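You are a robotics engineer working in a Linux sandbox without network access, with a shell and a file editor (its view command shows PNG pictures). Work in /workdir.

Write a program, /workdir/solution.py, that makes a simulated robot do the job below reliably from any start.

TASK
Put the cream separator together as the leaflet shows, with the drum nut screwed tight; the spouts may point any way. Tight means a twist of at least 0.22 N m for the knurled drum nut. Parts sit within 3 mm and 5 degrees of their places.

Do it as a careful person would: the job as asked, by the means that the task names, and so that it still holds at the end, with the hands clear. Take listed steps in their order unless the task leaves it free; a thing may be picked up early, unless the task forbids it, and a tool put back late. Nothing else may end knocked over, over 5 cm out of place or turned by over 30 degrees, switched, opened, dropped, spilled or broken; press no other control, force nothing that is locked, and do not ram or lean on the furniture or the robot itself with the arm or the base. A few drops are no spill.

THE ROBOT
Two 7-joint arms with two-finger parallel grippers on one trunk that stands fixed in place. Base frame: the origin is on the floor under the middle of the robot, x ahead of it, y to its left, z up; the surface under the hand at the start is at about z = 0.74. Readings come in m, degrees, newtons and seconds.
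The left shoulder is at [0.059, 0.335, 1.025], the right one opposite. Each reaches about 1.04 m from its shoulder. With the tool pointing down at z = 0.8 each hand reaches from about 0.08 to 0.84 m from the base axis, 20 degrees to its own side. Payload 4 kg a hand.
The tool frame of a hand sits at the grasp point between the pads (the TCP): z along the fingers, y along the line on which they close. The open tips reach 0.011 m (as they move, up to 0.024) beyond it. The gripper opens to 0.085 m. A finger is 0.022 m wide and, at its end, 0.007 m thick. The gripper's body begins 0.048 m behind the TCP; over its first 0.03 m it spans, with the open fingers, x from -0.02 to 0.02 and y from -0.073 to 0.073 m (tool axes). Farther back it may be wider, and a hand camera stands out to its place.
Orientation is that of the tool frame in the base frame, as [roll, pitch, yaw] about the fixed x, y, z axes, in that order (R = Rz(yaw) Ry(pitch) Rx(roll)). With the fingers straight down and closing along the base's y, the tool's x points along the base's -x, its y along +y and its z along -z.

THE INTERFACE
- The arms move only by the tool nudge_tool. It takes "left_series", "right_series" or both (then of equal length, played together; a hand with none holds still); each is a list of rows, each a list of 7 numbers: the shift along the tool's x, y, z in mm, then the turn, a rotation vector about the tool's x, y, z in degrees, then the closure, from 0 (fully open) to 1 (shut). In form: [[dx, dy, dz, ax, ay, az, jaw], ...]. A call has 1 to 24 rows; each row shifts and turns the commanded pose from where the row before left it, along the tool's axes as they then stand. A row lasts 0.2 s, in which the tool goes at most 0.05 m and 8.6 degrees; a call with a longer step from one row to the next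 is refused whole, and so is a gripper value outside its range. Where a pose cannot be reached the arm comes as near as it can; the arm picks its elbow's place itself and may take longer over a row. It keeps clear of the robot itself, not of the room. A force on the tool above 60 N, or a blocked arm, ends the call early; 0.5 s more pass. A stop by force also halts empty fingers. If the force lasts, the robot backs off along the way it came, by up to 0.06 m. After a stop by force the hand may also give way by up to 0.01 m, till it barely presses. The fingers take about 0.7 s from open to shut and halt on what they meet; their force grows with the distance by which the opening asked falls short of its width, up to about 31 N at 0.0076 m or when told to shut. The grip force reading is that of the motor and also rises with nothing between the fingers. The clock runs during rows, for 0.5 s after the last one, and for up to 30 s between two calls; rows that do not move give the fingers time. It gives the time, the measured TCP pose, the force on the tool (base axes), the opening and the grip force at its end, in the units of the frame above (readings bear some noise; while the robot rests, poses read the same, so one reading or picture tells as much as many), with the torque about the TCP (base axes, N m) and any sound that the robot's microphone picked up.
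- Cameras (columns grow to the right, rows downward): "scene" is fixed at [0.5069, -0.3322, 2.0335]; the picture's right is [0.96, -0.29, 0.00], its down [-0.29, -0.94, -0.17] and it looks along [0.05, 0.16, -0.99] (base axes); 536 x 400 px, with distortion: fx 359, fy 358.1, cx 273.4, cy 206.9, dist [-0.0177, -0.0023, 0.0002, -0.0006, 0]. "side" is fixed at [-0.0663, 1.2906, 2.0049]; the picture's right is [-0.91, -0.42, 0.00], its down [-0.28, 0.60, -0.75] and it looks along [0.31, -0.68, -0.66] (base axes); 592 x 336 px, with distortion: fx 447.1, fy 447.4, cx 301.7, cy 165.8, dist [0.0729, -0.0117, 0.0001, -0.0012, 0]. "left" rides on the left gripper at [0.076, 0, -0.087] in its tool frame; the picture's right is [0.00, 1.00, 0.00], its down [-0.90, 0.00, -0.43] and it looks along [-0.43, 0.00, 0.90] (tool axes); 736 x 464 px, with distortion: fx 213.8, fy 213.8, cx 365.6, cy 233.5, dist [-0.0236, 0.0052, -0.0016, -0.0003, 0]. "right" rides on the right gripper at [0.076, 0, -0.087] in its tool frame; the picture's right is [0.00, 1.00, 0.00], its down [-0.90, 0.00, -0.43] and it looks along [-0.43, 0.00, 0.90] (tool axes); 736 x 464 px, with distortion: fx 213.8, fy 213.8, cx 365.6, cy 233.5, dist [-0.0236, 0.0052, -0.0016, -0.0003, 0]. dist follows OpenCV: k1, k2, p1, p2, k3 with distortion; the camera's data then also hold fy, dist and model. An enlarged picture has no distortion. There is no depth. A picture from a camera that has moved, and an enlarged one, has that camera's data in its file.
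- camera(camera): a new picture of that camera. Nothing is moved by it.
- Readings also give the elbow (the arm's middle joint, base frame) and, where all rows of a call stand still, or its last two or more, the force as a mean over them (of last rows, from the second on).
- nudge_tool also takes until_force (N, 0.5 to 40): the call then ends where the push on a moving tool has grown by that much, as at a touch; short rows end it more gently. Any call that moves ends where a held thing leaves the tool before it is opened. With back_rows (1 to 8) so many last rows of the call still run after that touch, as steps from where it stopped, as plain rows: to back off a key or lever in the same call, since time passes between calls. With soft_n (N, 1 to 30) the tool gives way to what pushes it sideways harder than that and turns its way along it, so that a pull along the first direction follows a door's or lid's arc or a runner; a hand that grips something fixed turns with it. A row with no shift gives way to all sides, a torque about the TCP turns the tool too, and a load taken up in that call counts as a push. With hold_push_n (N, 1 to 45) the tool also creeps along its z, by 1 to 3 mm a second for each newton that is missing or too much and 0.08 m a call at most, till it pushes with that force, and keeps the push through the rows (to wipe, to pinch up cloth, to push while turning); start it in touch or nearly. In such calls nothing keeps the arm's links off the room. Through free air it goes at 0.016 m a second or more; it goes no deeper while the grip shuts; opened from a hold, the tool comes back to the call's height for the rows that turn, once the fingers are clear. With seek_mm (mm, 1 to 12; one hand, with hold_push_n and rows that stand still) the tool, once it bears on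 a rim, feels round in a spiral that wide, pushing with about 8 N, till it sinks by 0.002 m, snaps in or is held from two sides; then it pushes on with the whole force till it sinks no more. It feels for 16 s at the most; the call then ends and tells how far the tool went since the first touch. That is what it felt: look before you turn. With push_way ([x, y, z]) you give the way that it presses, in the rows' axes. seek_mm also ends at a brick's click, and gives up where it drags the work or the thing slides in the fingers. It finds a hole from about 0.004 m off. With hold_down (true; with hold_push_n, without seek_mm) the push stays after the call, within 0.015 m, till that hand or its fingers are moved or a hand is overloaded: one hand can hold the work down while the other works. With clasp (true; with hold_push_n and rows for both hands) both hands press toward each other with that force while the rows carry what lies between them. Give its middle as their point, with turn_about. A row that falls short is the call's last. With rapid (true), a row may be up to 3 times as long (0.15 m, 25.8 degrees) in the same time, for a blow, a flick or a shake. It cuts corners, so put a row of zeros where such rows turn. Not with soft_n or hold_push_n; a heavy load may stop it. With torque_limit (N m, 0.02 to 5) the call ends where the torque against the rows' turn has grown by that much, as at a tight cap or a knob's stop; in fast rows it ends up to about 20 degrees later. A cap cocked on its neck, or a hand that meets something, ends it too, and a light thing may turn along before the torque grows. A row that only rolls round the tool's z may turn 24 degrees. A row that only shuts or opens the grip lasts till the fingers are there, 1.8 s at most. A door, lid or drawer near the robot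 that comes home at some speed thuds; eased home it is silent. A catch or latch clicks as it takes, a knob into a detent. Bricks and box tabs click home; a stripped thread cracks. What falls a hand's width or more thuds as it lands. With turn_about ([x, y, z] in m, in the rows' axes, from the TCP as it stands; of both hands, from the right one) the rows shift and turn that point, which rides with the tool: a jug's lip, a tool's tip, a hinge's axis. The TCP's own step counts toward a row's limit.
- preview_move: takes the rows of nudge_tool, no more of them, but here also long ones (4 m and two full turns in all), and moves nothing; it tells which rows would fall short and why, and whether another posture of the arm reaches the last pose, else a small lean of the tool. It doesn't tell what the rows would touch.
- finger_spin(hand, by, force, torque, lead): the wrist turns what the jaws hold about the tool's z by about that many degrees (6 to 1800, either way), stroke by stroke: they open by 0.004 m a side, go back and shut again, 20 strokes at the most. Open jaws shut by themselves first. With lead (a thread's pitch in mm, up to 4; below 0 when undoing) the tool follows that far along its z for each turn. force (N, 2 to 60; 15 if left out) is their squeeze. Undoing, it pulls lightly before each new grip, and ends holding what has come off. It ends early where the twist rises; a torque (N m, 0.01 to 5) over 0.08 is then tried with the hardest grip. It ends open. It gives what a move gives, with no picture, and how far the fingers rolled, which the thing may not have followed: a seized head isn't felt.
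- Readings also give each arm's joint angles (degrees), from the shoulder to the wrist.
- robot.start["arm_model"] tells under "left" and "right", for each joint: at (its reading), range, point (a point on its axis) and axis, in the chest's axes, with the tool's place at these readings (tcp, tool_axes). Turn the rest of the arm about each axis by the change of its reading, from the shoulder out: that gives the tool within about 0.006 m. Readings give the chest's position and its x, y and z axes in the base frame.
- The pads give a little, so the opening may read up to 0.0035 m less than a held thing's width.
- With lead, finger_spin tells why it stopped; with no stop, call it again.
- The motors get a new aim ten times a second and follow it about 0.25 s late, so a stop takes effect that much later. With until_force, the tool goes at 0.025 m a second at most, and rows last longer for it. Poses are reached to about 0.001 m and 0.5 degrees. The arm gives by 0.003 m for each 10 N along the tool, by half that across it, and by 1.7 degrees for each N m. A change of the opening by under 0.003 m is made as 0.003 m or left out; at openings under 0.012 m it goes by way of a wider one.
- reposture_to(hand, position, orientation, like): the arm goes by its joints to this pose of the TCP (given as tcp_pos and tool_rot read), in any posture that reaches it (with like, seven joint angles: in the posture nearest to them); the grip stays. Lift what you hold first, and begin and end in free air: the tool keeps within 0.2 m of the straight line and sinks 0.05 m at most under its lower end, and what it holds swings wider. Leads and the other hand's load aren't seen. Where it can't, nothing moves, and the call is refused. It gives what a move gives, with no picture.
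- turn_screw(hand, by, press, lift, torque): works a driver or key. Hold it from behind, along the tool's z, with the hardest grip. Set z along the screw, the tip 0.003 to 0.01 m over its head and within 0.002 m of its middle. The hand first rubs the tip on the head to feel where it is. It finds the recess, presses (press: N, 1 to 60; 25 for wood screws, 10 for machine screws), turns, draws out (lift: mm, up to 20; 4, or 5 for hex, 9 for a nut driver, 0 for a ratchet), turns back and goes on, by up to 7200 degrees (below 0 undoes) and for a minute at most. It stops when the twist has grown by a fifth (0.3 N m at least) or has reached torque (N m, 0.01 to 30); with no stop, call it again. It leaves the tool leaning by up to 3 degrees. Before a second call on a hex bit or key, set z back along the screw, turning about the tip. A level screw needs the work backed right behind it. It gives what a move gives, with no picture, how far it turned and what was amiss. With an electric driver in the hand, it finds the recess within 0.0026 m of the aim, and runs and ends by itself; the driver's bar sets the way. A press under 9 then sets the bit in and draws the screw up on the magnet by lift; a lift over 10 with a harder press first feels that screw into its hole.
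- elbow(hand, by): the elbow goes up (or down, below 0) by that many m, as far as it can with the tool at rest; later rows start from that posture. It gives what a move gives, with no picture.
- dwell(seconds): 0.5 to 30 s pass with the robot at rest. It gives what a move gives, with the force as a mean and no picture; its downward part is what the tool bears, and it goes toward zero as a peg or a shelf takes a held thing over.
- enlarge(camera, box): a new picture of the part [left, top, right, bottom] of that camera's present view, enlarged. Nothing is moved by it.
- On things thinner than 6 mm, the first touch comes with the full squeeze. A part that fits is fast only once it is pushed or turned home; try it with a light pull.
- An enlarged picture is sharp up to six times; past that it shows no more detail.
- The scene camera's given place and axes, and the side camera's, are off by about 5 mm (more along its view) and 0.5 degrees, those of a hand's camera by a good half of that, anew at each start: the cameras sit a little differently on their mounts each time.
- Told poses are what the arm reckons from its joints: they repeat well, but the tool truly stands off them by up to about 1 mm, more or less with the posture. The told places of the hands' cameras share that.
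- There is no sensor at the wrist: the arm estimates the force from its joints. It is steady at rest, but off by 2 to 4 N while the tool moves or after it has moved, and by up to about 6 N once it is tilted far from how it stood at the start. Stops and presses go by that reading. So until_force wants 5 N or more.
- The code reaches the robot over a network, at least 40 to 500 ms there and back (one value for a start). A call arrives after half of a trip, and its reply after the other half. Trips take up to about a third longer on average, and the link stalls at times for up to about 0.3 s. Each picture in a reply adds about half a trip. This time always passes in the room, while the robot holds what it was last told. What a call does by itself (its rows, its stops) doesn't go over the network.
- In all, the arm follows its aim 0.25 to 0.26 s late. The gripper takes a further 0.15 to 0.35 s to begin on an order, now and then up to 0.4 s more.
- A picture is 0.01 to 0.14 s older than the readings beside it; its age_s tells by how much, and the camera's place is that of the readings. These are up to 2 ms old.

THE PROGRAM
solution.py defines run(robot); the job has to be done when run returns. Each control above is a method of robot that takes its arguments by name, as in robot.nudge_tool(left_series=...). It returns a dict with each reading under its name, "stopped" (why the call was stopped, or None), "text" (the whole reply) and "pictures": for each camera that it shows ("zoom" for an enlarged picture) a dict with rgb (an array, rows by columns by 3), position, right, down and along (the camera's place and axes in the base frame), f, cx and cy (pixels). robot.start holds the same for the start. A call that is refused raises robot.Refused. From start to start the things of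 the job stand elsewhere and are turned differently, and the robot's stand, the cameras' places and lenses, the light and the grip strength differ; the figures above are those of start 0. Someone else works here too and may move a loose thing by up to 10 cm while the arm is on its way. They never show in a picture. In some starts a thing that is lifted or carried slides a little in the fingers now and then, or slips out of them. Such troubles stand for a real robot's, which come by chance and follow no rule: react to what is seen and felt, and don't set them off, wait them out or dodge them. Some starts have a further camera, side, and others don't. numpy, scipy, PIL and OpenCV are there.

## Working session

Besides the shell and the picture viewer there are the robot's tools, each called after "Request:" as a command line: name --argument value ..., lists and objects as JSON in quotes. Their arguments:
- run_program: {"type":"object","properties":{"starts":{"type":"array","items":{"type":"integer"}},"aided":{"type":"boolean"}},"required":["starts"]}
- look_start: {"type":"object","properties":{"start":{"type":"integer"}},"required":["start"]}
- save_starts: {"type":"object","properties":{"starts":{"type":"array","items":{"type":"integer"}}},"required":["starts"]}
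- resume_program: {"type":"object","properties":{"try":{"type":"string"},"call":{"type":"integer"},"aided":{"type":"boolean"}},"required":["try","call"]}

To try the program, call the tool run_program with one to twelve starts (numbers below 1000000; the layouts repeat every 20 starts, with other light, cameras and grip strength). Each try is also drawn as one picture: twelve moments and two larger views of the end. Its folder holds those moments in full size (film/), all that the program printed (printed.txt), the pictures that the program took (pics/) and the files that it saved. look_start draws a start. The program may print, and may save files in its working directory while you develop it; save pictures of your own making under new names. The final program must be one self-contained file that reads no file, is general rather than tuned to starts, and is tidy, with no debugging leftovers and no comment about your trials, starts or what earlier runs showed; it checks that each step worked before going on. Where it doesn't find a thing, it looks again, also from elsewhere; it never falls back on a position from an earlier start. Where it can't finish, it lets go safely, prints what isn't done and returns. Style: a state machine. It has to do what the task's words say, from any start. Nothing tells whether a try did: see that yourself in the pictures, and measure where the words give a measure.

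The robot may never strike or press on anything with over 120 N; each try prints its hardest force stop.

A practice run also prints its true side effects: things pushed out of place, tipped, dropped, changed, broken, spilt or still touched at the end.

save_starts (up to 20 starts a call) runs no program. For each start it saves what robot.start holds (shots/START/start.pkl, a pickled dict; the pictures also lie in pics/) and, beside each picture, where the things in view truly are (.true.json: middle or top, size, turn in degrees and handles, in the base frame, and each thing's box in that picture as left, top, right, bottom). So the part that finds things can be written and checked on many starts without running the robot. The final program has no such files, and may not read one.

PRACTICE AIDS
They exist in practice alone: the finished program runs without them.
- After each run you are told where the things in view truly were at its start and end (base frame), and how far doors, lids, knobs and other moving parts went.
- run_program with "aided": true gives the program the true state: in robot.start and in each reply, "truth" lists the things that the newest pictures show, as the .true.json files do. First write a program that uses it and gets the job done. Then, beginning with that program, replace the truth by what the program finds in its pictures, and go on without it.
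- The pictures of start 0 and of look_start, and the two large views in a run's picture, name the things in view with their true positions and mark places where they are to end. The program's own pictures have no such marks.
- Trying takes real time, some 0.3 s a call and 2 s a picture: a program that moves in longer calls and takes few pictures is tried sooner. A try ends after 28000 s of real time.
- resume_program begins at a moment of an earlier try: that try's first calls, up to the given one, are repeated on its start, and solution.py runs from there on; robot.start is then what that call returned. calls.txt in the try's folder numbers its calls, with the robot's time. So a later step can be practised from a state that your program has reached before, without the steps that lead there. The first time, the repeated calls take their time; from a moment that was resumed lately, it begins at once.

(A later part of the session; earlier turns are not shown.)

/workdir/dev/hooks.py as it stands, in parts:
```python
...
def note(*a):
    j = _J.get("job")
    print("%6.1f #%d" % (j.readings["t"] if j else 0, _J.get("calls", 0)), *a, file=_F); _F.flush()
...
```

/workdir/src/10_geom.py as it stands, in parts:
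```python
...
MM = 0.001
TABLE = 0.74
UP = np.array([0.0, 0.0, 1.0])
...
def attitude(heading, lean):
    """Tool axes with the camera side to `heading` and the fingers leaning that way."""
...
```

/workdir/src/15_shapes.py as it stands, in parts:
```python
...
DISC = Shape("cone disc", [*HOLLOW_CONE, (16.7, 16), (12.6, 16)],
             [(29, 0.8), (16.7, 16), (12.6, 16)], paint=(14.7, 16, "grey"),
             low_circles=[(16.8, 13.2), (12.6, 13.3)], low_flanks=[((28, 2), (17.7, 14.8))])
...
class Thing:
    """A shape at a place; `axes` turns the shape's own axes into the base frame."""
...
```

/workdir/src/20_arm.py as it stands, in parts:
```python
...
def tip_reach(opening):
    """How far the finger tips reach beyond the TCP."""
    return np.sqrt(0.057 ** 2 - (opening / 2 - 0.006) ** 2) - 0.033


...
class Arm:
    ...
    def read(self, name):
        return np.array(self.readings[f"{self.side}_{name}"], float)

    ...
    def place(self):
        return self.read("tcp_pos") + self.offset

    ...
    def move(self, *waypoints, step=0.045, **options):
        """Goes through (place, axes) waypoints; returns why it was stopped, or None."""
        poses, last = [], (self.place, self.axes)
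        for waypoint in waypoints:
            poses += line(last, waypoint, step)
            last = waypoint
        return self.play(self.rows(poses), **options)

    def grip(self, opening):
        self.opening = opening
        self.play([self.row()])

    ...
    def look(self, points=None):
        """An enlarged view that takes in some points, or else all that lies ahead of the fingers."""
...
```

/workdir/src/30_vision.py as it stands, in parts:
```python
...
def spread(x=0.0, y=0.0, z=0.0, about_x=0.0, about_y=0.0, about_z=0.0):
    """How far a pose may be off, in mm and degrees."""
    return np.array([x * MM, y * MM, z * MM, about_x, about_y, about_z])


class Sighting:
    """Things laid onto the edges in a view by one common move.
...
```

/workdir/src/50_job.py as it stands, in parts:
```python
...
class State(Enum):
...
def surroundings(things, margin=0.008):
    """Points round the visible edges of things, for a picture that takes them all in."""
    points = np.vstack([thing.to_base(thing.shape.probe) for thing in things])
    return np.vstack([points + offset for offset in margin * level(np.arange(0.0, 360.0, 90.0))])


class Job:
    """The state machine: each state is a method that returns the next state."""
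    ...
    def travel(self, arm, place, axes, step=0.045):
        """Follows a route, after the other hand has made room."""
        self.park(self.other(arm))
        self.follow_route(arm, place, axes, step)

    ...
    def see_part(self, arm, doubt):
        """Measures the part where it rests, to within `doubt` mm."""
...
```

```bash
cd /workdir; sed -n 381,760p src/50_job.py
```

```text
        return State.HAND_OVER if move.onward else State.LAY

    def hand_over(self):
        """Holds the part out, and lets the other hand take it."""
        giver, onward = self.move.arm, self.move.onward
        taker, name = onward.arm, self.part.shape.name
        self.travel(giver, *holding(self.move.spot, giver.load), step=0.03)
        part, taker.opening = giver.held, onward.grip.opening
        fingers = Thing(Shape("fingers", boxes=np.vstack(hand_boxes(giver.width)[:2]) / MM), giver.place, giver.axes)
        place, axes = holding(part, onward.load)
        self.follow_route(taker, place - RETREAT * axes[:, 2], axes)
        try:
            for back, doubt in ((0.03, 4), (0.0, 2), (0.0, 1)):
                seen = Sighting(taker.look(surroundings([part], 0.012)), [part], [fingers],
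                                doubt * spread(1, 1, 1, 1, 1), part.middle, part.axes)
                if seen.support < 0.5 or not self.move.grip.fits(giver.width):
                    raise Trouble(f"the {name} is not seen in the {giver.side} hand")
                part = seen.thing
                place, axes = holding(part, onward.load)
                if taker.move((place - back * axes[:, 2], axes), step=0.01, until_force=8.0):
                    raise Trouble(f"the {taker.side} hand met something on its way to the {name}")
            taker.grip(onward.grip.closed)
            if not onward.grip.fits(taker.width):
                raise Trouble(f"the {taker.side} hand's grip on the {name} reads {taker.width:.4f} m")
            giver.load, taker.load = None, part.seen_from(taker.place, taker.axes)
            giver.opening, self.move = self.move.grip.opening, onward
        finally:
            free = giver if taker.load else taker
            free.grip(giver.opening if taker.load else onward.grip.opening)
            free.move((free.place - RETREAT * free.axes[:, 2], free.axes), step=0.01)
        return State.SET_DOWN

    def lay(self):
        """Lays the part down on its spot."""
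        arm, grip, spot = self.move.arm, self.move.grip, self.move.spot
        peg, (place, axes) = self.peg_at(spot), holding(spot, arm.load)
        self.travel(arm, place + 0.07 * bool(peg) * UP, axes, step=0.03)
        view = arm.look(surroundings([arm.held, spot]))
        self.check_load(arm, view, 1)
        if peg:
            seen = sight_resting(view, peg, [arm.held], 1.5)
            if seen.support > 0.55:
                spot.place[:2] = seen.thing.place[:2]
        place, axes = holding(spot, arm.load)
        self.feel_down(arm, place + (self.least_rise(arm, place, axes) - 1.5 * MM) * UP, axes)
        arm.load = None
        arm.grip(grip.opening)
        self.loose.append(spot)
        self.setbacks += 1
        self.rise(arm, 0.035)
        return State.CHOOSE

    def put_away(self, arm):
        """Lowers a load as it hangs onto the nearest bare part of the table, and lets it go."""
        held, terrain = arm.held, self.terrain()
        shifts = [(place - held.middle) * [1, 1, 0] - (held.lowest - TABLE) * UP
                  for place in free_places(held.shape, terrain)]
        shifts = [shift for shift in shifts if arm.ease(arm.place + shift, arm.axes) > 0]
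        place = arm.place + min(shifts, key=np.linalg.norm, default=(TABLE - held.lowest) * UP)
        with suppress(Trouble):
            self.travel(arm, place, arm.axes, step=0.03)
        self.feel_down(arm, np.array([*arm.place[:2], place[2] - MM]), arm.axes)
        self.lost_at, arm.load = arm.held.middle, None
        arm.grip(self.move.grip.opening)
        self.rise(arm, 0.035)

    def least_rise(self, arm, place, axes):
        """How far over a pose the load has to be let go, for the hand to stay clear."""
        grip = self.move.grip
        rise = burden(arm, self.terrain(), place[None], axes[None], (grip.width + 4 * MM, grip.loose), 0)[1][0]
        return min(rise, grip.drop)

    def see_load(self, arm, view, doubt):
        """Measures the load in the fingers; tells whether it is there."""
        pads = arm.place + (tip_reach(arm.width) - 0.008) * arm.axes[:, 2]
        tries = []
        for wider in (1, 2, 4):
            tries.append(Sighting(view, [arm.held], self.stack, wider * doubt * spread(2, 1 / wider, 2, 2, 3, 2),
                                  pads, arm.axes))
            if tries[-1].support > 0.75:
                break
        seen = max(tries, key=merit)
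        if seen.support < 0.55 or not self.move.grip.fits(arm.width):
            return False
        arm.load = seen.thing.seen_from(arm.place, arm.axes)
        return True

    def check_load(self, arm, view, doubt):
        if not self.see_load(arm, view, doubt):
            raise Trouble(f"the {arm.load.shape.name} is not seen in the fingers")

    def measure(self, arm, doubt):
        """Measures the load in the fingers and the separator under it, in one picture."""
        rim = self.rim()
        top = ring(rim.shape.circles[0, 0] + 0.005, rim.shape.height, 24)[0]
        if arm.load.shape is TAP:
            top = ring(0.03, 0.02, 12)[0]
        view = arm.look(np.vstack([surroundings([arm.held], 0.005), rim.to_base(top)]))
        self.check_load(arm, view, doubt)
        stack = Sighting(view, self.stack, [arm.held], doubt * spread(2.5, 2.5, 0.5))
        if stack.shown > 25:
            if stack.support < 0.5:
                self.lost_at, self.stack_lost = rim.middle, True
                raise Trouble("the separator is not where it was")
            self.shift_stack(stack.thing.place - self.stack[0].place)

    def gap(self, arm):
        """How far the load is over its seat."""
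        return arm.held.place[2] - self.seat()[2]

    def fit(self):
        """Lines the part up, lowers it onto its seat by touch, and lets it go."""
        arm, grip, shape = self.move.arm, self.move.grip, self.part.shape
        self.measure(arm, 1.5)
        place, axes = self.seated_pose(arm, arm.axes)
        entry = place + (grip.entry + 0.004) * UP
        entry[2] = min(entry[2], arm.place[2] - 0.003)
        if self.feel_down(arm, entry, axes, slow=0.0):
            raise Trouble(f"the {shape.name} met something over its seat")
        self.measure(arm, 0.7)
        place, axes = self.seated_pose(arm, arm.axes)
        rise = self.least_rise(arm, place, axes)
        self.lower(arm, place + (rise if grip.drop else -0.005) * UP, axes, rise)
        if shape is NUT:
            return State.SCREW
        if self.gap(arm) > rise + 1.5 * MM:
            self.work_in(arm, rise)
        self.part, arm.load = Thing(shape, self.seat(), arm.held.axes), None
        arm.grip(grip.loose)
        return State.CHECK

    def lower(self, arm, place, axes, rise):
        """Lowers the load; friction on its way down the spindle is pushed through."""
        for force in (8.0, 11.0, 14.0):
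            self.feel_down(arm, place, axes, force, 0.0 if self.move.grip.drop else 0.016)
            if not rise + 0.014 < self.gap(arm) < self.move.grip.entry - 0.006:
                return

    def work_in(self, arm, rise):
        """Turns a part that rests too high to and fro under a light push, till it sinks."""
        self.measure(arm, 0.7)
        if self.gap(arm) < rise + 1.5 * MM:
            return
        if self.gap(arm) > rise + 0.011:
            raise Trouble(f"the {self.part.shape.name} does not go onto its seat")
        start, steps = arm.place[2], max(self.move.grip.sweep // 7, 1)
        push = min(self.gap(arm) - rise, 0.005)
        arm.move((arm.place - 0.005 * UP, arm.axes), step=0.002)
        for angle in [7.5] * steps + [-7.5] * 2 * steps + [7.5] * steps:
            if start - arm.place[2] > 0.75 * push:
                break
            rotation, centre = turn(angle * UP), self.seat()
            end = centre + rotation @ (arm.place - centre), rotation @ arm.axes
            arm.play(arm.rows(line((arm.place, arm.axes), end, angle=2.6)))
        arm.move((arm.place + 0.004 * UP, arm.axes), step=0.002)
        self.feel_down(arm, arm.place - (self.gap(arm) + 0.008) * UP, arm.axes, 10.0, 0.02)
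        self.measure(arm, 0.7)
        if self.gap(arm) > rise + 2 * MM:
            raise Trouble(f"the {self.part.shape.name} sticks {self.gap(arm) / MM:.0f} mm over its seat")

    def screw(self):
        """Runs the nut down stroke by stroke, and tightens it."""
        arm, grip = self.move.arm, self.move.grip
        load, nut, self.lost_at = arm.load, arm.held, self.seat()
        upright, nut.axes = self.seated_pose(arm, arm.axes)[1], np.eye(3)
        arm.load, seat = None, self.seat()[2]

        def poses(angles, heights):
            axes = turn(angles[:, None] * UP) @ upright
            feet = self.seat() + np.maximum(heights - seat, 0)[..., None] * UP
            return feet - axes @ load.place, axes

        def turn_to(end, pitch=0.0, push=0.0, **options):
            start = wrap(tool_heading(arm.axes) - tool_heading(upright))
            angles = np.linspace(start, end, int(abs(end - start) / 7.8) + 2)[1:]
            heights = nut.place[2] - push + pitch * (angles - start) / 360
            stopped = arm.play(arm.rows(zip(*poses(angles, heights))), **options)
            nut.place[2] += pitch * (wrap(tool_heading(arm.axes) - tool_heading(upright)) - start) / 360
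            nut.place[2] = max(nut.place[2], seat)
            return stopped

        angles = np.arange(-90.0, 91.0, 5.0)
        barred = angles[np.isinf(burden(arm, self.terrain(), *poses(angles, np.array(seat)),
                                        (grip.loose,) * 2, 0.02, 0.002)[0])]
        last = min(barred[barred < 0].max(initial=-95) + 10, -30)
        first = last + max((barred[barred > 0].min(initial=95) - 10 - last) // 30 * 30, 60)
        stopped, idle = turn_to(last, PITCH, MM, torque_limit=0.3), [0.0]
        for _ in range(int(3600 / (first - last))):
            arm.grip(grip.loose)
            seen = Sighting(arm.look(surroundings([nut], 0.012)), [nut], self.stack, spread(1, 1, 1.5))
            if seen.support < 0.5 or apart(seen.thing, self.stack[ORDER.index(DRUM_BASE)]) > 0.003:
                raise Trouble("the drum nut is not on the spindle")
            stalled = seen.thing.place[2] - nut.place[2] > 0.25 * MM or nut.place[2] <= seat
            nut.place = seen.thing.place
            turn_to(first)
            idle.append(arm.read("torque")[2])
            arm.grip(grip.closed)
            if not grip.fits(arm.width):
                raise Trouble(f"the grip on the drum nut reads {arm.width:.4f} m")
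            if (stopped or stalled) and nut.place[2] < seat + 1.2 * MM and self.tighten(arm, np.mean(idle)):
                self.part = Thing(NUT, self.seat())
                arm.grip(grip.loose)
                return State.CHECK
            stopped = turn_to(last, PITCH, MM * (nut.place[2] > seat + 0.01), torque_limit=0.3)
        raise Trouble("the drum nut does not come tight")

    def tighten(self, arm, idle):
        """Turns the nut on in small steps; tells whether the latest twists are surely tight."""
        centre, twists = self.seat(), []
        turns = turn(np.arange(-2.0, -44.0, -2.0)[:, None] * UP)
        for row in arm.rows(zip(centre + turns @ (arm.place - centre), turns @ arm.axes)):
            arm.play([row])
            twists.insert(0, arm.read("torque")[2] - idle)
            counts = np.arange(1, len(twists) + 1)
            if (np.cumsum(twists) / counts - 2.5 * TWIST_NOISE / np.sqrt(counts) > TIGHT)[1:].any():
                return True
        return False

    def check(self):
        """Lifts the hand clear and looks whether the part sits as it should."""
        arm, part = self.move.arm, self.part
        self.rise(arm, 0.035)
        view = arm.look(surroundings([part], 0.04))
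        below = Sighting(view, self.stack, [part], spread(1.5, 1.5, 0.5))
        if below.support > 0.5 and below.count > 25:
            self.shift_stack(below.thing.place - self.stack[0].place)
        part.place = self.seat()
        seen = Sighting(view, [part], self.stack, spread(1.5, 1.5, 3, 2, 2), part.middle)
        error = seen.thing.middle - part.middle
        if seen.support < 0.5 or error[2] < -2.5 * MM:
            self.lost_at = part.middle
            raise Trouble(f"the {part.shape.name} is not seen on its seat")
        if np.linalg.norm(error) > 2.8 * MM or seen.thing.tilt > 4:
            self.loose.append(seen.thing)
            raise Trouble(f"the {part.shape.name} does not sit as it should")
        part.place[:2] = seen.thing.to_base(part.shape.height * UP)[:2]
        part.axes = swing(part.axes[:, 2], UP) @ part.axes
        self.stack.append(part)
        self.setbacks = 0
        return State.CHOOSE

    def look_at(self, target, side, distance, points=None):
        """A view of a place, by the free hand that gets it best from about that side."""
        best, terrain = (np.inf,), self.terrain()
        for arm, lean in product([arm for arm in self.arms if not arm.load], (0, 15, 30, 45)):
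            axes = attitude(HEADINGS, lean)
            places = target - np.clip(1.2 - target[2], 0.18, distance) * axes[..., 2] - axes @ CAMERA_PLACE
            cost = burden(arm, terrain, places, axes, (arm.opening,) * 2, 0.02, 0.12)[0] / 4
            cost += lean / 30 + abs(wrap(HEADINGS - side)) / 90 + self.parked(arm) / 2
            best = min(best, (cost.min(), arm, places[cost.argmin()], axes[cost.argmin()]), key=lambda b: b[0])
        if np.isinf(best[0]):
            return None
        self.travel(*best[1:])
        return best[1].look(points)

    def review(self, view):
        """Brings what is known up to date with a wide view."""
        eye = view.camera()[0]
        for thing in list(self.loose):
            seen = Sighting(view, [thing], self.near(thing), spread(3, 3, 1))
            if seen.shown > 0.55 * len(thing.shape.edges(thing.to_own(eye))[0]) and seen.support < 0.45:
                self.forget(thing)
        if self.stack_lost and eye[2] > self.stack_top() + 0.06:
            rim = self.rim()
            for place in Plan(view, rim.place[2]).round_things(rim.shape, 0.0, 3):
                moved = [Thing(t.shape, t.place + place - rim.place, t.axes) for t in self.stack]
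                seen = Sighting(view, moved, [], spread(3, 3, 1))
                if self.stack_lost and seen.support > 0.68 and seen.count > 60:
                    self.shift_stack(seen.thing.place - self.stack[0].place)
                    self.stack_lost = False
        for shape in self.missing():
            if shape is TAP:
                for group in sort_out(sight_taps(view, self.stack))[:1]:
                    self.enter(group)
            else:
                for group in sort_out(sight_anyhow(view, shape, self.things(), self.terrain()), 1)[:2]:
                    if shape in self.missing() and group[0].support > 0.62:
                        self.examine(view, group[0].thing)

    def examine(self, first, guess):
        """Looks closely, from another side, at what a first view seemed to show, and notes it."""
        side = tool_heading(first.told_axes.T @ CAMERA_AXES)
        view = self.look_at(guess.middle, side - np.copysign(70, wrap(side)), 0.19 + guess.shape.radius,
                            surroundings([guess], 0.045))
        best = (0.0, None)
        for seen in sight_anyhow(view, guess.shape, self.things(), self.terrain())[:8] if view else ():
            thing = seen.thing
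            again = Sighting(first, [thing], self.near(thing), spread(1.5, 1.5, 1.5))
            if np.linalg.norm(thing.middle - guess.middle) < 0.04 and seen.support + again.support > 1.25:
                best = max(best, (merit(seen) + merit(again), thing), key=lambda pair: pair[0])
        if best[1]:
            thing = right_way_round(view, best[1])
            if thing.shape in NOZZLES:
                thing = max((with_nozzle_found(v, thing) for v in (first, view)), key=lambda pair: pair[1])[0]
            (self.stack if thing.shape is MOTOR else self.loose).append(thing)

    def search(self):
        """Looks for what is missing: round the place where it was lost, then all over the table."""
        lookouts = [np.array([x, y, TABLE]) for x in (0.36, 0.55, 0.74) for y in np.arange(-0.58, 0.4, 0.22)]
        lookouts.sort(key=lambda lookout: np.linalg.norm(lookout - self.lost_at))
        for number, target in enumerate([self.lost_at] * 3 + lookouts):
            size = max((shape.radius for shape in self.missing()), default=MOTOR.radius)
            view = self.look_at(target, (0, 70, -70)[(number + self.setbacks // 2) % 3], 0.31 + size)
            if view:
                self.review(view)
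            if not (self.missing() or self.stack_lost):
                break
        else:
            self.setbacks += 2
        if self.stack_lost or not self.stack:
            raise Trouble("the separator is not to be found")
        if any(arm.load for arm in self.arms):
            return State.LIFT
        if ORDER[len(self.stack)] not in [thing.shape for thing in self.loose]:
            raise Trouble(f"the {ORDER[len(self.stack)].name} is not to be found")
        return State.CHOOSE

    def recover(self):
        """Gets the hand clear after a trouble, and decides where the job is taken up again."""
        if self.move:
            arm, shape = self.move.arm, self.part.shape
            if arm.load and not self.see_load(arm, arm.look(surroundings([arm.held], 0.02)), 1.5):
                held, arm.load = arm.held, None
                self.lost_at = np.array([*held.place[:2], TABLE])
                if apart(held, self.stack[0]) < 0.03 and shape is ORDER[len(self.stack)]:
                    # It may well have fallen onto its seat.
                    self.part = Thing(shape, self.seat(), held.axes if shape in NOZZLES else None)
                    arm.grip(self.move.grip.loose)
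                    return State.CHECK
            if not arm.load:
                arm.grip(max(arm.opening, self.move.grip.loose))
            elif self.setbacks % 4 == 3 and shape is not TAP:
                # This grip keeps failing, so the part is set down and taken anew.
                self.move.put = None
            with suppress(Trouble):
                self.rise(arm, 0.03, step=0.01)
        if self.stack_lost or self.missing() and not any(arm.load for arm in self.arms):
            return State.SEARCH
        return State.LIFT if any(arm.load for arm in self.arms) else State.CHOOSE

    def finish(self):
        """Lets go of what is still held, takes the hands away, and tells what is not done."""
        for arm in self.arms:
            with suppress(Trouble, self.robot.Refused):
                if arm.load:
                    self.put_away(arm)
        for arm in self.arms:
            with suppress(Trouble, self.robot.Refused):
                self.park(arm)
        if len(self.stack) < len(STEPS):
            names = dict.fromkeys(shape.name for shape in ORDER[len(self.stack):])
            print(f"Not put together: {', '.join(names)}. Last trouble: {self.trouble}.")
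        return State.END


def run(robot):
    Job(robot).run()
```

```bash
cd /workdir; cat dev/hooks.py; cat dev/x_pinch.py; cat dev/x_dropA.py; cat dev/build.py; cat dev/ed.py; cat dev/s.sh dev/v.sh; ls runs | tail -30
```

```text
# ======== development hooks ========
import pickle, time, traceback, base64
np.set_printoptions(precision=2, suppress=True, linewidth=200)
_F = open("out.txt", "w"); _J = {}; _LOG = []; _N = [0]
def note(*a):
    j = _J.get("job")
    print("%6.1f #%d" % (j.readings["t"] if j else 0, _J.get("calls", 0)), *a, file=_F); _F.flush()
_print = print
class _Spy:
    def __init__(s, r): s.r = r; s.start = r.start; s.Refused = r.Refused
    def __getattr__(s, n):
        f = getattr(s.r, n)
        def g(**k):
            try: out = f(**k)
            except s.r.Refused as e:
                note("   REFUSED", n, e); raise
            _J["calls"] = _J.get("calls", 0) + 1
            if n not in ("enlarge", "camera", "dwell"):
                h = k.get("hand") or ("left" if "left_series" in k else "right")
                rows = k.get(h + "_series", [])
                snd = [l for l in out["text"].split("\n") if "sound" in l.lower() or "heard" in l.lower()]
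                print("%6.1f #%d     . %s %s n=%d %s p=%s f=%s tq=%s w=%.1f j=%s %s %s" % (out["t"], _J["calls"], n, h[0], len(rows), {a: b for a, b in k.items() if "series" not in a and a not in ("hand", "position", "orientation")} or "",
                      np.array(out[h + "_tcp_pos"]) * 1000, np.array(out[h + "_wrist_force"]), np.array(out[h + "_torque"]), out[h + "_grip_width"] * 1000,
                      np.round(out[h + "_joint angles"]).astype(int), out["stopped"] or "", snd or ""), file=_F)
                if n in ("finger_spin",): print(out["text"][-500:], file=_F)
            return out
        return g
def _pack(t): return (t.shape.name, t.place.copy(), t.axes.copy())
_SH = {s.name: s for s in [*ORDER, STAND, PEG, LEAFLET]}
_SH["rack"] = PEG
def _unpack(p): return Thing(_SH[p[0]], p[1], p[2])
_look = Arm.look
def _look2(self, points=None):
    v = _look(self, points); _N[0] += 1; v.number = _J["calls"]; _J["view"] = v; v.drawn = None
    _LOG.append(dict(call=v.number, side=self.side, told=(v.told_place, v.told_axes, v.focal, v.centre), mount=self.mount.copy(), tool=(self.place, self.axes, self.width), seen=[]))
    v.log = _LOG[-1]
    return v
Arm.look = _look2
_init = Sighting.__init__
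def _init2(self, view, things, others, doubt, pivot=None, frame=np.eye(3)):
    _init(self, view, things, others, doubt, pivot, frame)
    if _J.get("state") in ("SURVEY", "SEARCH") or "fingers" in [t.shape.name for t in things] or _J.get("quiet"): return
    view.log["seen"].append(dict(state=_J.get("state"), before=[_pack(t) for t in things], after=[_pack(t) for t in self.things], others=[_pack(t) for t in others if t.shape.name in _SH], support=self.support, doubt=doubt, pivot=pivot, frame=frame))
    note("   see", things[-1].shape.name, len(things), "sup %.2f n %d" % (self.support, self.count), self.total * [1e3, 1e3, 1e3, 1, 1, 1])
Sighting.__init__ = _init2
def _snap(j):
    return dict(stack=[_pack(t) for t in j.stack], loose=[_pack(t) for t in j.loose], fixed=[_pack(t) for t in j.fixed], walls=j.walls, calls=_J.get("calls", 0),
                arms=[(a.mount, a.wood, a.opening, a.load and _pack(a.load)) for a in j.arms], part=j.part and _pack(j.part), part_index=j.loose.index(j.part) if j.part in j.loose else None,
                move=j.move and (j.arms.index(j.move.arm), _pack(j.move.load), j.move.put, j.move.spot and _pack(j.move.spot), j.move.grip.__dict__, j.move.onward and (_pack(j.move.onward.load), j.move.onward.grip.__dict__)), lost=(j.lost_at, j.stack_lost, j.setbacks),
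                start={k: j.robot.start[k] for k in ("arm_model", "chest position")}, lens=[{k: a.lens[k] for k in ("f", "cx", "cy")} for a in j.arms])
_SNAPS = []
def _wrap(name):
    f = getattr(Job, name.lower())
    def g(self):
        _J["state"] = name; _SNAPS.append((name, _snap(self)))
        extra = ""
        if name == "TAKE":
            m = self.move; m.take = holding(self.part, m.load)[1]
            extra = "%s at %s tilt %.0f %s cost %.2f lean %.0f take %.0f w%.0f h%.0f " % (self.part.shape.name, self.part.place * 1000, self.part.tilt, m.arm.side, m.cost, np.degrees(np.arcsin(m.take[2, 0])), wrap(tool_heading(m.take)), m.grip.width * 1e3, m.grip.height * 1e3) + ("put %.0f" % wrap(tool_heading(m.put)) if m.put is not None else "RESCUE") + (" spot %s" % (m.spot.place * 1000) if m.spot else "")
        if name in ("LAY", "HAND_OVER"):
            m = self.move; extra = "%s cost %.1f spot %s tool z %s" % (m.arm.side, m.cost, m.spot.place * 1000, holding(m.spot, m.load)[1][:, 2])
        note("==", name, len(self.stack), extra)
        if name == "RECOVER":
            note("TROUBLE", self.setbacks, self.trouble); _J.setdefault("troubles", []).append("#%d %s" % (_J["calls"], self.trouble.replace("arm did not get where it was sent: stopped in", "")[:70]))
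        if STOP and STOP(self, name): return State.END
        t = time.process_time(); out = f(self)
        if name in ("SURVEY", "SEARCH"):
            note("missing", [s.name for s in self.missing()], "cpu %.1f" % (time.process_time() - t))
            note("; ".join("%s %s%s" % (t.shape.name, np.round(t.place * 1000).astype(int), " t%.0f" % t.tilt if t.tilt > 0.1 else "") for t in (self.things() if name == "SURVEY" else self.loose[-1:]) if t.shape is not PEG))
        elif time.process_time() - t > 4: note("cpu %.0f" % (time.process_time() - t))
        return out
    setattr(Job, name.lower(), g)
STOP = None; RESUME = None
#EXTRA
for _s in State:
    if _s is not State.END: _wrap(_s.name)
def run(robot):
    state = State.SURVEY
    if RESUME:
        name, d = pickle.loads(base64.b64decode(RESUME)); state = State[name]; _J["calls"] = d["calls"]
        start = dict(robot.start); start.update(d["start"])
        if "left_tcp_pos" not in start: start.update(robot.dwell(seconds=0.5)); _J["calls"] += 1
        start["pictures"] = {h: dict(l, rgb=np.zeros((464, 736, 3), np.uint8)) for h, l in zip(HANDS, d["lens"])}
        spy = _Spy(robot); spy.start = start; j = Job(spy)
        j.stack, j.loose, j.fixed = ([_unpack(p) for p in d[k]] for k in ("stack", "loose", "fixed")); j.walls = d["walls"]
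        for a, (m, w, o, l) in zip(j.arms, d["arms"]): a.mount, a.wood, a.opening, a.load = m, w, o, l and _unpack(l)
        j.part = j.loose[d["part_index"]] if d["part_index"] is not None else d["part"] and _unpack(d["part"])
        if d["move"] and len(d["move"]) > 4:
            m = d["move"]; g = Grip(1, 1, 1, 1); g.__dict__.update(m[4])
            j.move = Move(0, j.arms[m[0]], g if m[2] is None else GRIPS[_SH[m[1][0]]], _unpack(m[1]), m[2], m[3] and _unpack(m[3]))
            if len(m) > 5 and m[5]:
                g = Grip(1, 1, 1, 1); g.__dict__.update(m[5][1]); j.move.onward = Move(0, j.arms[1 - m[0]], g, _unpack(m[5][0]))
        if "lost" in d: j.lost_at, j.stack_lost, j.setbacks = d["lost"]
        elif name == "SEARCH": j.lost_at = np.array([*j.move.arm.place[:2], TABLE])
        pegs = [t for t in j.fixed if t.shape is PEG]; j.fixed = [t for t in j.fixed if t not in pegs] + drying_board(pegs)
    else:
        j = Job(_Spy(robot))
    _J["job"] = j
    try: j.run(state)
    except Exception: note(traceback.format_exc()); _print("CRASH")
    pickle.dump(dict(views=_LOG, snaps=_SNAPS), open("log.pkl", "wb"))
    _print("stack", len(j.stack), _J.get("troubles", ""))
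def _x(self):
    disc=min((t for t in self.loose if t.shape is DISC),key=lambda t:t.place[2]); disc.place[2]=TABLE
    arm=self.arms[0]; self.part=disc; self.make_room_for(arm)
    base=attitude(-30,0); out=base[:,1]
    self.travel(arm,disc.place+0.06*UP,base); self.see_part(arm,4); self.see_part(arm,2)
    for roll,depth in ((0,5),(0,8),(15,8),(28,10)):
        note("-----",roll,depth)
        axes=base@turn([-roll,0,0]); w=0.021
        assert axes[:,2]@out>=-1e-9
        def pose(d):
            tip=disc.place+0.015*UP+d*MM*axes[:,2]
            return tip+(0.0035+w/2)*axes[:,1]-tip_reach(w)*axes[:,2],axes
        arm.opening=w
        arm.move(pose(-25)); arm.move(pose(-5)); self.see_part(arm,2); arm.move(pose(-4))
        arm.move(pose(depth),step=0.002,until_force=6)
        arm.look(surroundings([disc],0.02))
        arm.grip(0); note("force",arm.read("grasp_force")); arm.look(surroundings([disc],0.02))
        self.rise(arm,0.02,step=0.003); note("force",arm.read("grasp_force"))
        held=Thing(DISC,disc.place+0.02*UP); v=arm.look(surroundings([disc,held],0.02)); Sighting(v,[held],[],spread(4,4,8,12,12))
        self.rise(arm,-0.018,step=0.003)
        arm.grip(w); arm.move((arm.place-0.04*axes[:,2],axes),step=0.005); self.see_part(arm,5)
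    return State.END
Job.choose=_x
DROPS = lambda r: [int(k) for k in r.choice([1, 2, 2, 4, 7, 10, 11, 11, 12, 13], 6, replace=False)]
_fr = Job.follow_route; _DONE = set()
def _fr2(self, arm, place, axes, step=0.045):
    rnd = _J.setdefault("rnd", np.random.default_rng(int(abs(self.stack[0].place[0]) * 1e7) % 100000 if self.stack else 0)) if self.stack else None
    k = len(self.stack)
    if rnd is not None and "drops" not in _J: _J["drops"] = DROPS(rnd); note("DROPS", _J["drops"])
    if _J.get("state") == "CARRY" and arm.load and k in _J["drops"] and k not in _DONE:
        _DONE.add(k)
        poses, last = [], (arm.place, arm.axes)
        for w in route(arm, self.terrain(), last, (place, axes), arm.load):
            poses += line(last, w, step); last = w
        rows = arm.rows(poses); n = max(int(rnd.uniform(0.1, 0.9) * len(rows)), 1)
        jaw = float(np.clip(1 - (arm.width + 0.012) / FULL_OPENING, 0, 1))
        rows = rows[:n] + [r[:6] + [jaw] for r in rows[n:n + 3]]
        cut = max(len(rows) - 24, 0)
        if cut: arm.play(rows[:cut])
        arm.play(rows[cut:]); arm.play([arm.row()])
        note("DROP", arm.load.shape.name, "%d/%d" % (n, len(poses)), arm.held.place * 1000)
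        raise Trouble("dropped " + arm.load.shape.name)
    return _fr(self, arm, place, axes, step)
Job.follow_route = _fr2
"""build.py [final] [resume=RUNDIR:CALL] [stop=EXPR] [extra=FILE]"""
import sys,glob,pickle,base64
src=''.join(open(f).read() for f in sorted(glob.glob('/workdir/src/[0-8]*.py')))
opt=dict(a.split('=',1) if '=' in a else (a,1) for a in sys.argv[1:])
if 'final' not in opt:
    h=open('/workdir/dev/hooks.py').read(); ex=''
    if 'stop' in opt: ex+='STOP = lambda j, name: %s\n'%opt['stop']
    if 'resume' in opt:
        d,c=opt['resume'].split(':'); S=pickle.load(open(d+'/log.pkl','rb'))['snaps']
        sn=[s for s in S if s[1]['calls']==int(c)][0]; print('resume in',sn[0],len(sn[1]['stack']))
        ex+='RESUME = %r\n'%base64.b64encode(pickle.dumps(sn))
    if 'extra' in opt: ex+=open(opt['extra']).read()
    src+=h.replace('#EXTRA',ex)
compile(src,'solution.py','exec'); open('/workdir/solution.py','w').write(src); print(len(src.split('\n')),'lines')
s=path=None
def edit(p):
    global s,path
    if path: save()
    path='/workdir/'+p; s=open(path).read()
def sub(a,b,new):
    global s
    i=s.index(a); j=s.index(b,i) if b else len(s); s=s[:i]+new+s[j:]
def rep(a,b):
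    global s
    assert a in s,a
    s=s.replace(a,b)
def save(): open(path,'w').write(s)
#!/bin/bash
# s.sh RUN [from to]: story of troubles
awk -v a="${2:-0}" -v b="${3:-99999}" '{n=$2; sub("#","",n); if (n+0>=a && n+0<=b) print}' /workdir/runs/$1/out.txt | grep -E "DROP |TROUBLE|RESCUE|== HAND|== LAY|Error|^ *[0-9.]+ #[0-9]+ [a-z ]+ \[[^;]*$" | grep -vE "see |dropped|missing| \. " | sed 's/^ *[0-9.]* //; s/  */ /g; s/\[ /[/g; s/\.[0-9][0-9]*\([] ]\)/\1/g; s/tool z.*//' | cut -c1-110
#!/bin/bash
# v.sh RUN [from [to]] : compact log
awk -v a="${2:-0}" -v b="${3:-99999}" '{n=$2; sub("#","",n); if ($2 !~ /^#/ || (n+0>=a && n+0<=b)) print}' /workdir/runs/$1/out.txt | sed "s/nudge_tool //; s/stopped in row \([0-9]*\) (.*hand): the force on the tool changed.*/TOUCH\1/; s/{'until_force': \([0-9]*\).0}/U\1/; s/  */ /g; s/\[ /[/g; s/ \]/]/g; s/ tq=\[[^]]*\]//" | cut -c1-260
025_start67
026_start67
027_start66
028_start66
029_start60
030_start62
031_start62
032_start67
033_start72
033_start73
033_start74
033_start75
033_start76
033_start77
033_start78
033_start79
033_start80
033_start81
033_start82
033_start83
034_start84
034_start85
034_start86
034_start87
034_start88
034_start89
034_start90
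034_start91
034_start92
034_start93
```

```bash
cd /workdir; grep -n "h16 " runs/034_*/out.txt runs/033_*/out.txt | grep "cone disc" | sed 's/  */ /g' | cut -c1-170; echo; bash dev/v.sh 034_start85 250 300
```

```text
runs/034_start85/out.txt:380: 518.0 #256 == TAKE 10 cone disc at [346.05 -76.6 740.44] tilt 0 left cost 1.65 lean 0 take -55 w10 h16 RESCUE
runs/034_start85/out.txt:404: 552.8 #272 == TAKE 10 cone disc at [339.91 -83.82 740.18] tilt 0 left cost 1.64 lean -0 take -60 w10 h16 RESCUE
runs/034_start85/out.txt:427: 580.4 #287 == TAKE 10 cone disc at [339.2 -80.96 740.38] tilt 0 left cost 1.64 lean 0 take -60 w10 h16 RESCUE
runs/034_start85/out.txt:454: 608.4 #304 == TAKE 10 cone disc at [343.63 -87.05 740.09] tilt 0 left cost 1.64 lean 0 take -60 w10 h16 RESCUE
runs/034_start85/out.txt:477: 635.8 #319 == TAKE 10 cone disc at [339.09 -85.41 740.29] tilt 0 left cost 1.64 lean 0 take -60 w10 h16 RESCUE
runs/034_start85/out.txt:500: 663.1 #334 == TAKE 10 cone disc at [342.65 -90.98 740.18] tilt 0 left cost 1.64 lean -0 take -60 w10 h16 RESCUE
runs/034_start85/out.txt:522: 689.5 #349 == TAKE 10 cone disc at [341.67 -96.8 740.4 ] tilt 0 left cost 1.64 lean -0 take -60 w10 h16 RESCUE
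runs/034_start85/out.txt:544: 716.8 #364 == TAKE 10 cone disc at [338.47 -95.53 740.16] tilt 0 left cost 1.64 lean -0 take -60 w10 h16 RESCUE
runs/034_start88/out.txt:164: 293.1 #118 == TAKE 4 cone disc at [339.37 10.65 740.1 ] tilt 0 right cost 1.59 lean -0 take 50 w10 h16 RESCUE
runs/034_start88/out.txt:187: 323.7 #133 == TAKE 4 cone disc at [348.34 12.32 740.32] tilt 0 right cost 1.59 lean -0 take 52 w10 h16 RESCUE
runs/034_start88/out.txt:210: 353.8 #148 == TAKE 4 cone disc at [347.6 15.07 740.27] tilt 0 right cost 1.59 lean 0 take 50 w10 h16 RESCUE
runs/034_start88/out.txt:403: 598.5 #270 == TAKE 10 cone disc at [336.92 89.78 740.25] tilt 0 right cost 1.59 lean -0 take 55 w10 h16 RESCUE
runs/034_start88/out.txt:417: 626.0 #279 == TAKE 10 cone disc at [297.05 42.83 740.31] tilt 0 right cost 1.59 lean -0 take 55 w10 h16 RESCUE
runs/034_start89/out.txt:262: 410.0 #183 == TAKE 7 cone disc at [399.16 -96.5 740.37] tilt 0 left cost 1.63 lean -0 take -55 w10 h16 RESCUE
runs/034_start93/out.txt:165: 262.7 #120 == TAKE 4 cone disc at [371.37 50.49 740.11] tilt 0 right cost 1.59 lean -0 take 50 w10 h16 RESCUE
runs/034_start93/out.txt:188: 297.7 #136 == TAKE 4 cone disc at [381.79 58.54 740.17] tilt 0 right cost 1.59 lean -0 take 51 w10 h16 RESCUE
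runs/034_start93/out.txt:201: 319.7 #144 == TAKE 4 cone disc at [318.48 2.6 740.21] tilt 0 right cost 1.64 lean 0 take 61 w10 h16 RESCUE
runs/033_start73/out.txt:240: 329.9 #162 == TAKE 9 cone disc at [447.5 88.62 740.18] tilt 0 right cost 1.59 lean 0 take 50 w10 h16 RESCUE

 503.4 #250 see cone disc 1 sup 0.24 n 6 [-5.71 0.3 -3.95 -0.52 6.46 0.08]
 503.4 #250 see cone disc 1 sup 0.11 n 2 [-9.17 -1.03 -3.23 -2.56 4.18 0.16]
 503.4 #250 see cone disc 1 sup 0.17 n 2 [-8.24 0.28 -10.25 6.28 32.73 0.75]
 505.6 #251 . r n=1 p=[404.3 -97.6 859.6] f=[0.2 1. -0.3] w=67.5 j=[32 41 -3 87 2 72 -4] 
 507.0 #252 . r n=4 p=[404.2 -97.9 890.] f=[0.8 -0.7 -1.2] w=67.5 j=[32 38 -3 86 2 76 -3] 
 507.0 #252 == SEARCH 10 
 509.6 #253 . r n=10 p=[324.1 -100.1 990.9] f=[1.9 2.1 -0.1] w=67.5 j=[42 9 1 107 0 64 -41] 
 518.0 #255 . r n=11 p=[320. -147.3 881.2] f=[0.2 0.2 -0.5] w=67.5 j=[29 16 -7 124 3 40 32] 
 518.0 #256 missing [] cpu 7.6
 518.0 #256 cone disc [346 -77 740]
 518.0 #256 == CHOOSE 10 
 518.0 #256 == TAKE 10 cone disc at [346.05 -76.6 740.44] tilt 0 left cost 1.65 lean 0 take -55 w10 h16 RESCUE
 525.6 #257 . r n=16 p=[330.3 -499.8 1129.9] f=[1.2 0.7 -0.1] w=67.5 j=[-6 0 26 91 0 89 2] 
 531.8 #258 . l n=22 p=[335.5 -82.7 805.3] f=[1.3 1.6 0.3] w=20.8 j=[53 41 -4 95 4 44 -5] 
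 531.8 #259 see cone disc 1 sup 0.97 n 98 [-0.6 -0.15 -0.29 0. 0. 0.]
 534.4 #260 . l n=3 U8 p=[334.2 -84.5 785.8] f=[1.7 2.1 1.] w=20.8 j=[54 44 -4 95 4 42 -5] 
 534.4 #261 see cone disc 1 sup 0.93 n 83 [0.02 0.29 -0.41 0. 0. 0.]
 535.9 #262 . l n=3 U8 p=[334.2 -84.7 775.4] f=[1.2 1. 0.8] w=20.8 j=[54 45 -4 95 4 41 -5] 
 535.9 #263 see cone disc 1 sup 0.87 n 69 [-0.07 -0.13 -0.23 0. 0. 0.]
 537.2 #264 . l n=1 p=[337. -85.8 780.] f=[3.2 1.6 6.1] w=9.2 j=[54 44 -4 95 4 41 -5] 
 537.2 #264 == LIFT 10 
 538.5 #265 . l n=4 p=[334.4 -84.5 787.6] f=[0.9 1.3 -0.7] w=0.0 j=[54 44 -4 95 4 42 -5] stopped in row 4 (left hand): the held thing left the tool; the commanded pose is now the measured one 
 538.5 #265 == RECOVER 10 
 538.5 #265 TROUBLE 2 the left hand was stopped as it rose: stopped in row 4 (left hand): the held thing left the tool; the commanded pose is now the measured one
 538.5 #266 see cone disc 1 sup 0.23 n 19 [7.17 4.58 4.68 -5.12 2.57 2.01]
 538.5 #266 see cone disc 1 sup 0.56 n 45 [4.19 4.35 9.96 -24.62 -2.19 -0.63]
 538.5 #266 see cone disc 1 sup 0.96 n 74 [4.62 4.83 10.46 -23.16 0.68 -11.22]
 540.0 #267 . l n=1 p=[334.7 -84.6 787.6] f=[0.8 1.3 -0.7] w=20.0 j=[54 44 -4 95 4 42 -5] 
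 541.4 #268 . l n=4 p=[334.2 -84.8 818.] f=[1.2 -0.5 0.3] w=20.0 j=[54 40 -5 94 4 46 -5] 
 541.4 #268 == SEARCH 10 
 545.3 #269 . l n=16 p=[310.5 -140.9 991.8] f=[1.4 0. 1.7] w=20.0 j=[76 34 25 72 -14 77 -111] 
 552.8 #271 . l n=11 p=[265.5 -69.9 879.9] f=[0.9 0.8 -0.2] w=20.0 j=[68 30 8 100 -4 51 -48] 
 552.8 #272 missing [] cpu 8.3
 552.8 #272 cone disc [340 -84 740]
 552.8 #272 == CHOOSE 10 
 552.8 #272 == TAKE 10 cone disc at [339.91 -83.82 740.18] tilt 0 left cost 1.64 lean -0 take -60 w10 h16 RESCUE
 559.9 #273 . l n=9 p=[327.7 -90.5 805.] f=[1.9 2. -0.7] w=20.0 j=[53 42 -6 94 6 45 -2] 
 559.9 #274 see cone disc 1 sup 0.94 n 94 [-0.35 0.41 -0.52 0. 0. 0.]
 561.7 #275 . l n=3 U8 p=[328. -90.2 786.6] f=[1.2 2.7 0.7] w=20.0 j=[54 44 -6 95 6 42 -3] 
 561.7 #276 see cone disc 1 sup 0.90 n 80 [-0.34 0.01 -0.14 0. 0. 0.]
 563.3 #277 . l n=3 U8 p=[327.6 -89.8 775.3] f=[1.4 2.4 0.6] w=20.0 j=[54 45 -6 95 6 40 -2] 
 563.3 #278 see cone disc 1 sup 0.88 n 68 [0.14 -0.16 -0.25 0. 0. 0.]
 564.7 #279 . l n=1 p=[330.9 -90.9 780.3] f=[4.2 3. 6.5] w=9.2 j=[54 44 -6 95 6 41 -2] 
 564.7 #279 == LIFT 10 
 566.0 #280 . l n=4 p=[326.6 -90.2 786.8] f=[1.8 1.1 -0.4] w=0.0 j=[54 44 -6 95 6 42 -2] stopped in row 4 (left hand): the held thing left the tool; the commanded pose is now the measured one 
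 566.0 #280 == RECOVER 10 
 566.0 #280 TROUBLE 3 the left hand was stopped as it rose: stopped in row 4 (left hand): the held thing left the tool; the commanded pose is now the measured one
 566.0 #281 see cone disc 1 sup 0.32 n 22 [2.74 0.54 0.66 -5.92 -2.52 -0.08]
 566.0 #281 see cone disc 1 sup 0.48 n 36 [2.32 -2.97 3.75 -16.38 -9.23 -2.68]
 566.0 #281 see cone disc 1 sup 0.89 n 68 [-0.72 -4.43 6.69 -22.85 1.54 0.09]
 567.4 #282 . l n=1 p=[326.7 -90.2 786.8] f=[1.9 1.1 -0.3] w=20.0 j=[54 44 -6 95 6 42 -2] 
 568.8 #283 . l n=4 p=[326.5 -90.5 817.5] f=[1.6 0.7 0.6] w=20.0 j=[53 41 -7 94 6 46 -2] 
 568.8 #283 == SEARCH 10 
 572.9 #284 . l n=17 p=[303.9 -148.5 990.3] f=[2.6 1.4 0.1] w=20.0 j=[76 34 24 71 -14 77 -113] 
 580.4 #286 . l n=11 p=[264.5 -66.7 881.1] f=[0.5 0.8 0.5] w=20.0 j=[68 29 7 101 -4 50 -49] 
 580.4 #287 missing [] cpu 8.7
 580.4 #287 cone disc [339 -81 740]
 580.4 #287 == CHOOSE 10 
 580.4 #287 == TAKE 10 cone disc at [339.2 -80.96 740.38] tilt 0 left cost 1.64 lean 0 take -60 w10 h16 RESCUE
 587.9 #288 . l n=9 p=[327.3 -86.7 805.1] f=[1.4 0.9 0.2] w=20.0 j=[53 42 -7 95 6 44 -2] 
 587.9 #289 see cone disc 1 sup 0.95 n 97 [-1.04 -0.21 -0.39 0. 0. 0.]
 589.8 #290 . l n=3 U8 p=[327.1 -87.9 786.5] f=[2.2 1.4 0.2] w=20.0 j=[53 44 -7 95 7 42 -3] 
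 589.8 #291 see cone disc 1 sup 0.94 n 84 [0.31 0.24 -0.16 0. 0. 0.]
 591.3 #292 . l n=3 U8 p=[326.2 -87.7 775.2] f=[2.2 1.7 0.5] w=20.0 j=[54 45 -6 96 7 40 -4] 
 591.3 #293 see cone disc 1 sup 0.92 n 73 [0.13 0.1 -0.28 0. 0. 0.]
 592.7 #294 . l n=1 p=[328.2 -88.1 779.6] f=[4.1 2.7 6.8] w=9.5 j=[54 44 -6 96 7 40 -3] 
 592.7 #294 == LIFT 10 
 594.1 #295 . l n=4 p=[326.8 -87.7 786.9] f=[3.2 0.8 -0.2] w=9.2 j=[54 43 -6 95 7 42 -3] 
 594.1 #295 == SET_DOWN 10 
 594.1 #296 see cone disc 1 sup 0.93 n 64 [-0.3 0.4 0.05 -7.51 0.12 -0.07]
 594.1 #296 == LAY 10 left cost 0.5 spot [475.59 228.84 763.] tool z [0. -0.26 -0.97]
 595.3 #297 . l n=19 p=[326.3 -87.8 789.6] f=[3.8 1. 0.7] w=0.0 j=[54 43 -6 95 7 42 -3] stopped in row 1 (left hand): the held thing left the tool; the commanded pose is now the measured one 
 595.3 #297 == RECOVER 10 
 595.3 #297 TROUBLE 4 the left arm did not get where it was sent: stopped in row 1 (left hand): the held thing left the tool; the commanded pose is now the measured one
 595.3 #298 see cone disc 1 sup 0.30 n 27 [10.18 0.42 6.47 -0.4 0.65 1.91]
 595.3 #298 see cone disc 1 sup 0.70 n 64 [9.21 -4.37 9.02 -15.5 0.59 1.54]
 595.3 #298 see cone disc 1 sup 0.54 n 49 [9.1 -3.94 8.34 -15.23 1.62 3.72]
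 596.8 #299 . l n=1 p=[326.2 -87.7 789.5] f=[3.8 1.1 0.5] w=20.0 j=[54 43 -6 95 7 42 -3] 
 598.2 #300 . l n=4 p=[326.3 -87.5 819.8] f=[2. 1.1 -1.] w=20.0 j=[53 40 -7 94 7 46 -3] 
 598.2 #300 == SEARCH 10 
```

```bash
cd /workdir; cat dev/show2.py; cat runs/034_start85/printed.txt | head -40; ls runs/034_start85 runs/034_start85/film
```

```text
"""show2.py RUN:call[r] ... : pictures of several runs, scaled"""
exec(open('/workdir/dev/show.py').read())
ims=[]; sc=float(os.environ.get('SC',0.75)); cols=int(os.environ.get('COLS',3))
for a in sys.argv[1:]:
    run,c=a.split(':'); run=glob.glob('/workdir/runs/'+run.replace('_','_start'))[0]; raw=c.endswith('r'); L,v=get(run,int(c.rstrip('r'))); im=paint(v,[])
    if not raw:
        for k,s in enumerate(L['seen']): paint(v,[unpack(p) for p in s['after']],[unpack(p) for p in s['others']],im,[(0,255,0),(0,0,255),(255,0,255),(0,255,255)][k%4])
    im=cv2.resize(im,(int(736*sc),int(464*sc)),interpolation=cv2.INTER_AREA); cv2.putText(im,a,(5,20),0,0.6,(0,0,255),2); ims.append(im)
while len(ims)>cols and len(ims)%cols: ims.append(ims[0]*0)
cv2.imwrite('/workdir/dev/o.png',np.vstack([np.hstack(ims[i:i+cols]) for i in range(0,len(ims),cols)]))
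stack 12 ['#27 the drum base is not where it was', '#75 dropped distributor', '#96 the left  row 6 (left hand): the held thing left the tool; the command', '#143 dropped cone disc', '#249 dropped cone disc', '#265 the left hand was stopped as it rose: stopped in row 4 (left hand): th', '#280 the left hand was stopped as it rose: stopped in row 4 (left hand): th', '#297 the left  row 1 (left hand): the held thing left the tool; the command', '#312 the left hand was stopped as it rose: stopped in row 4 (left hand): th', '#327 the left hand was stopped as it rose: stopped in row 4 (left hand): th', '#342 the left hand was stopped as it rose: stopped in row 4 (left hand): th', '#357 the left hand was stopped as it rose: stopped in row 4 (left hand): th', '#403 dropped parting cone', '#462 dropped drum hood', '#488 no hand can bring the drum hood to its place', '#576 the drum hood is not to be found', '#662 the drum hood is not to be found', '#686 no hand can bring the drum hood to its place', '#705 no hand can bring the drum hood to its place']
runs/034_start85:
calls.txt
film
film.png
log.pkl
out.txt
pics
printed.txt
solution.py

runs/034_start85/film:
00_0s.png
01_56s.png
02_122s.png
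03_204s.png
04_286s.png
05_451s.png
06_621s.png
07_912s.png
08_1080s.png
09_1343s.png
10_1579s.png
11_1924s.png
```

```bash
cd /workdir; cat > dev/x_expand.py <<'EOF'
def _x(self):
    disc=min((t for t in self.loose if t.shape is DISC),key=lambda t:t.place[2]); disc.place[2]=TABLE
    arm=self.arms[0]; self.part=disc; arm.opening=0.02
    base=attitude(-55,0)
    self.travel(arm,disc.place+0.06*UP,base); self.see_part(arm,4); self.see_part(arm,2)
    for head,depth,wide in ((-55,5,0.013),(-45,5,0.006),(-62,6,0.02)):
        note("-----",head,depth,wide)
        axes=attitude(head,0)
        def pose(d): return disc.place+(0.016-d*MM)*UP-tip_reach(0.0)*axes[:,2],axes
        arm.opening=0.02
        arm.move(pose(-20)); self.see_part(arm,3); arm.move(pose(-4)); self.see_part(arm,2); arm.move(pose(-3))
        arm.grip(0); arm.move(pose(-2)); note("want",pose(depth)[0]*1000)
        arm.move(pose(depth),step=0.001,until_force=10)
        arm.look(surroundings([disc],0.02))
        arm.grip(wide); note("force",arm.read("grasp_force"))
        arm.move((arm.place+0.02*UP,axes),step=0.004); note("force",arm.read("grasp_force"))
        held=Thing(DISC,disc.place+0.02*UP); v=arm.look(surroundings([disc,held],0.02)); Sighting(v,[held],[],spread(3,3,8,6,6))
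        p=arm.place
        arm.move((p+[0.05,0,0.05],axes),(p,axes),step=0.03)
        v=arm.look(surroundings([disc,held],0.02)); Sighting(v,[held],[],spread(3,3,8,6,6))
        arm.move((arm.place-0.014*UP,axes),step=0.003)
        arm.grip(0); arm.move((arm.place+0.02*UP,axes),step=0.005)
        v=arm.look(surroundings([disc,held],0.02)); Sighting(v,[disc],[],spread(3,3,1))
        try: self.see_part(arm,5)
        except Trouble as e: note("LOST",e); break
    return State.END
Job.choose=_x
EOF
python3 dev/build.py resume=runs/034_start85:256 extra=dev/x_expand.py
```

```text
resume in CHOOSE 10
2278 lines
```

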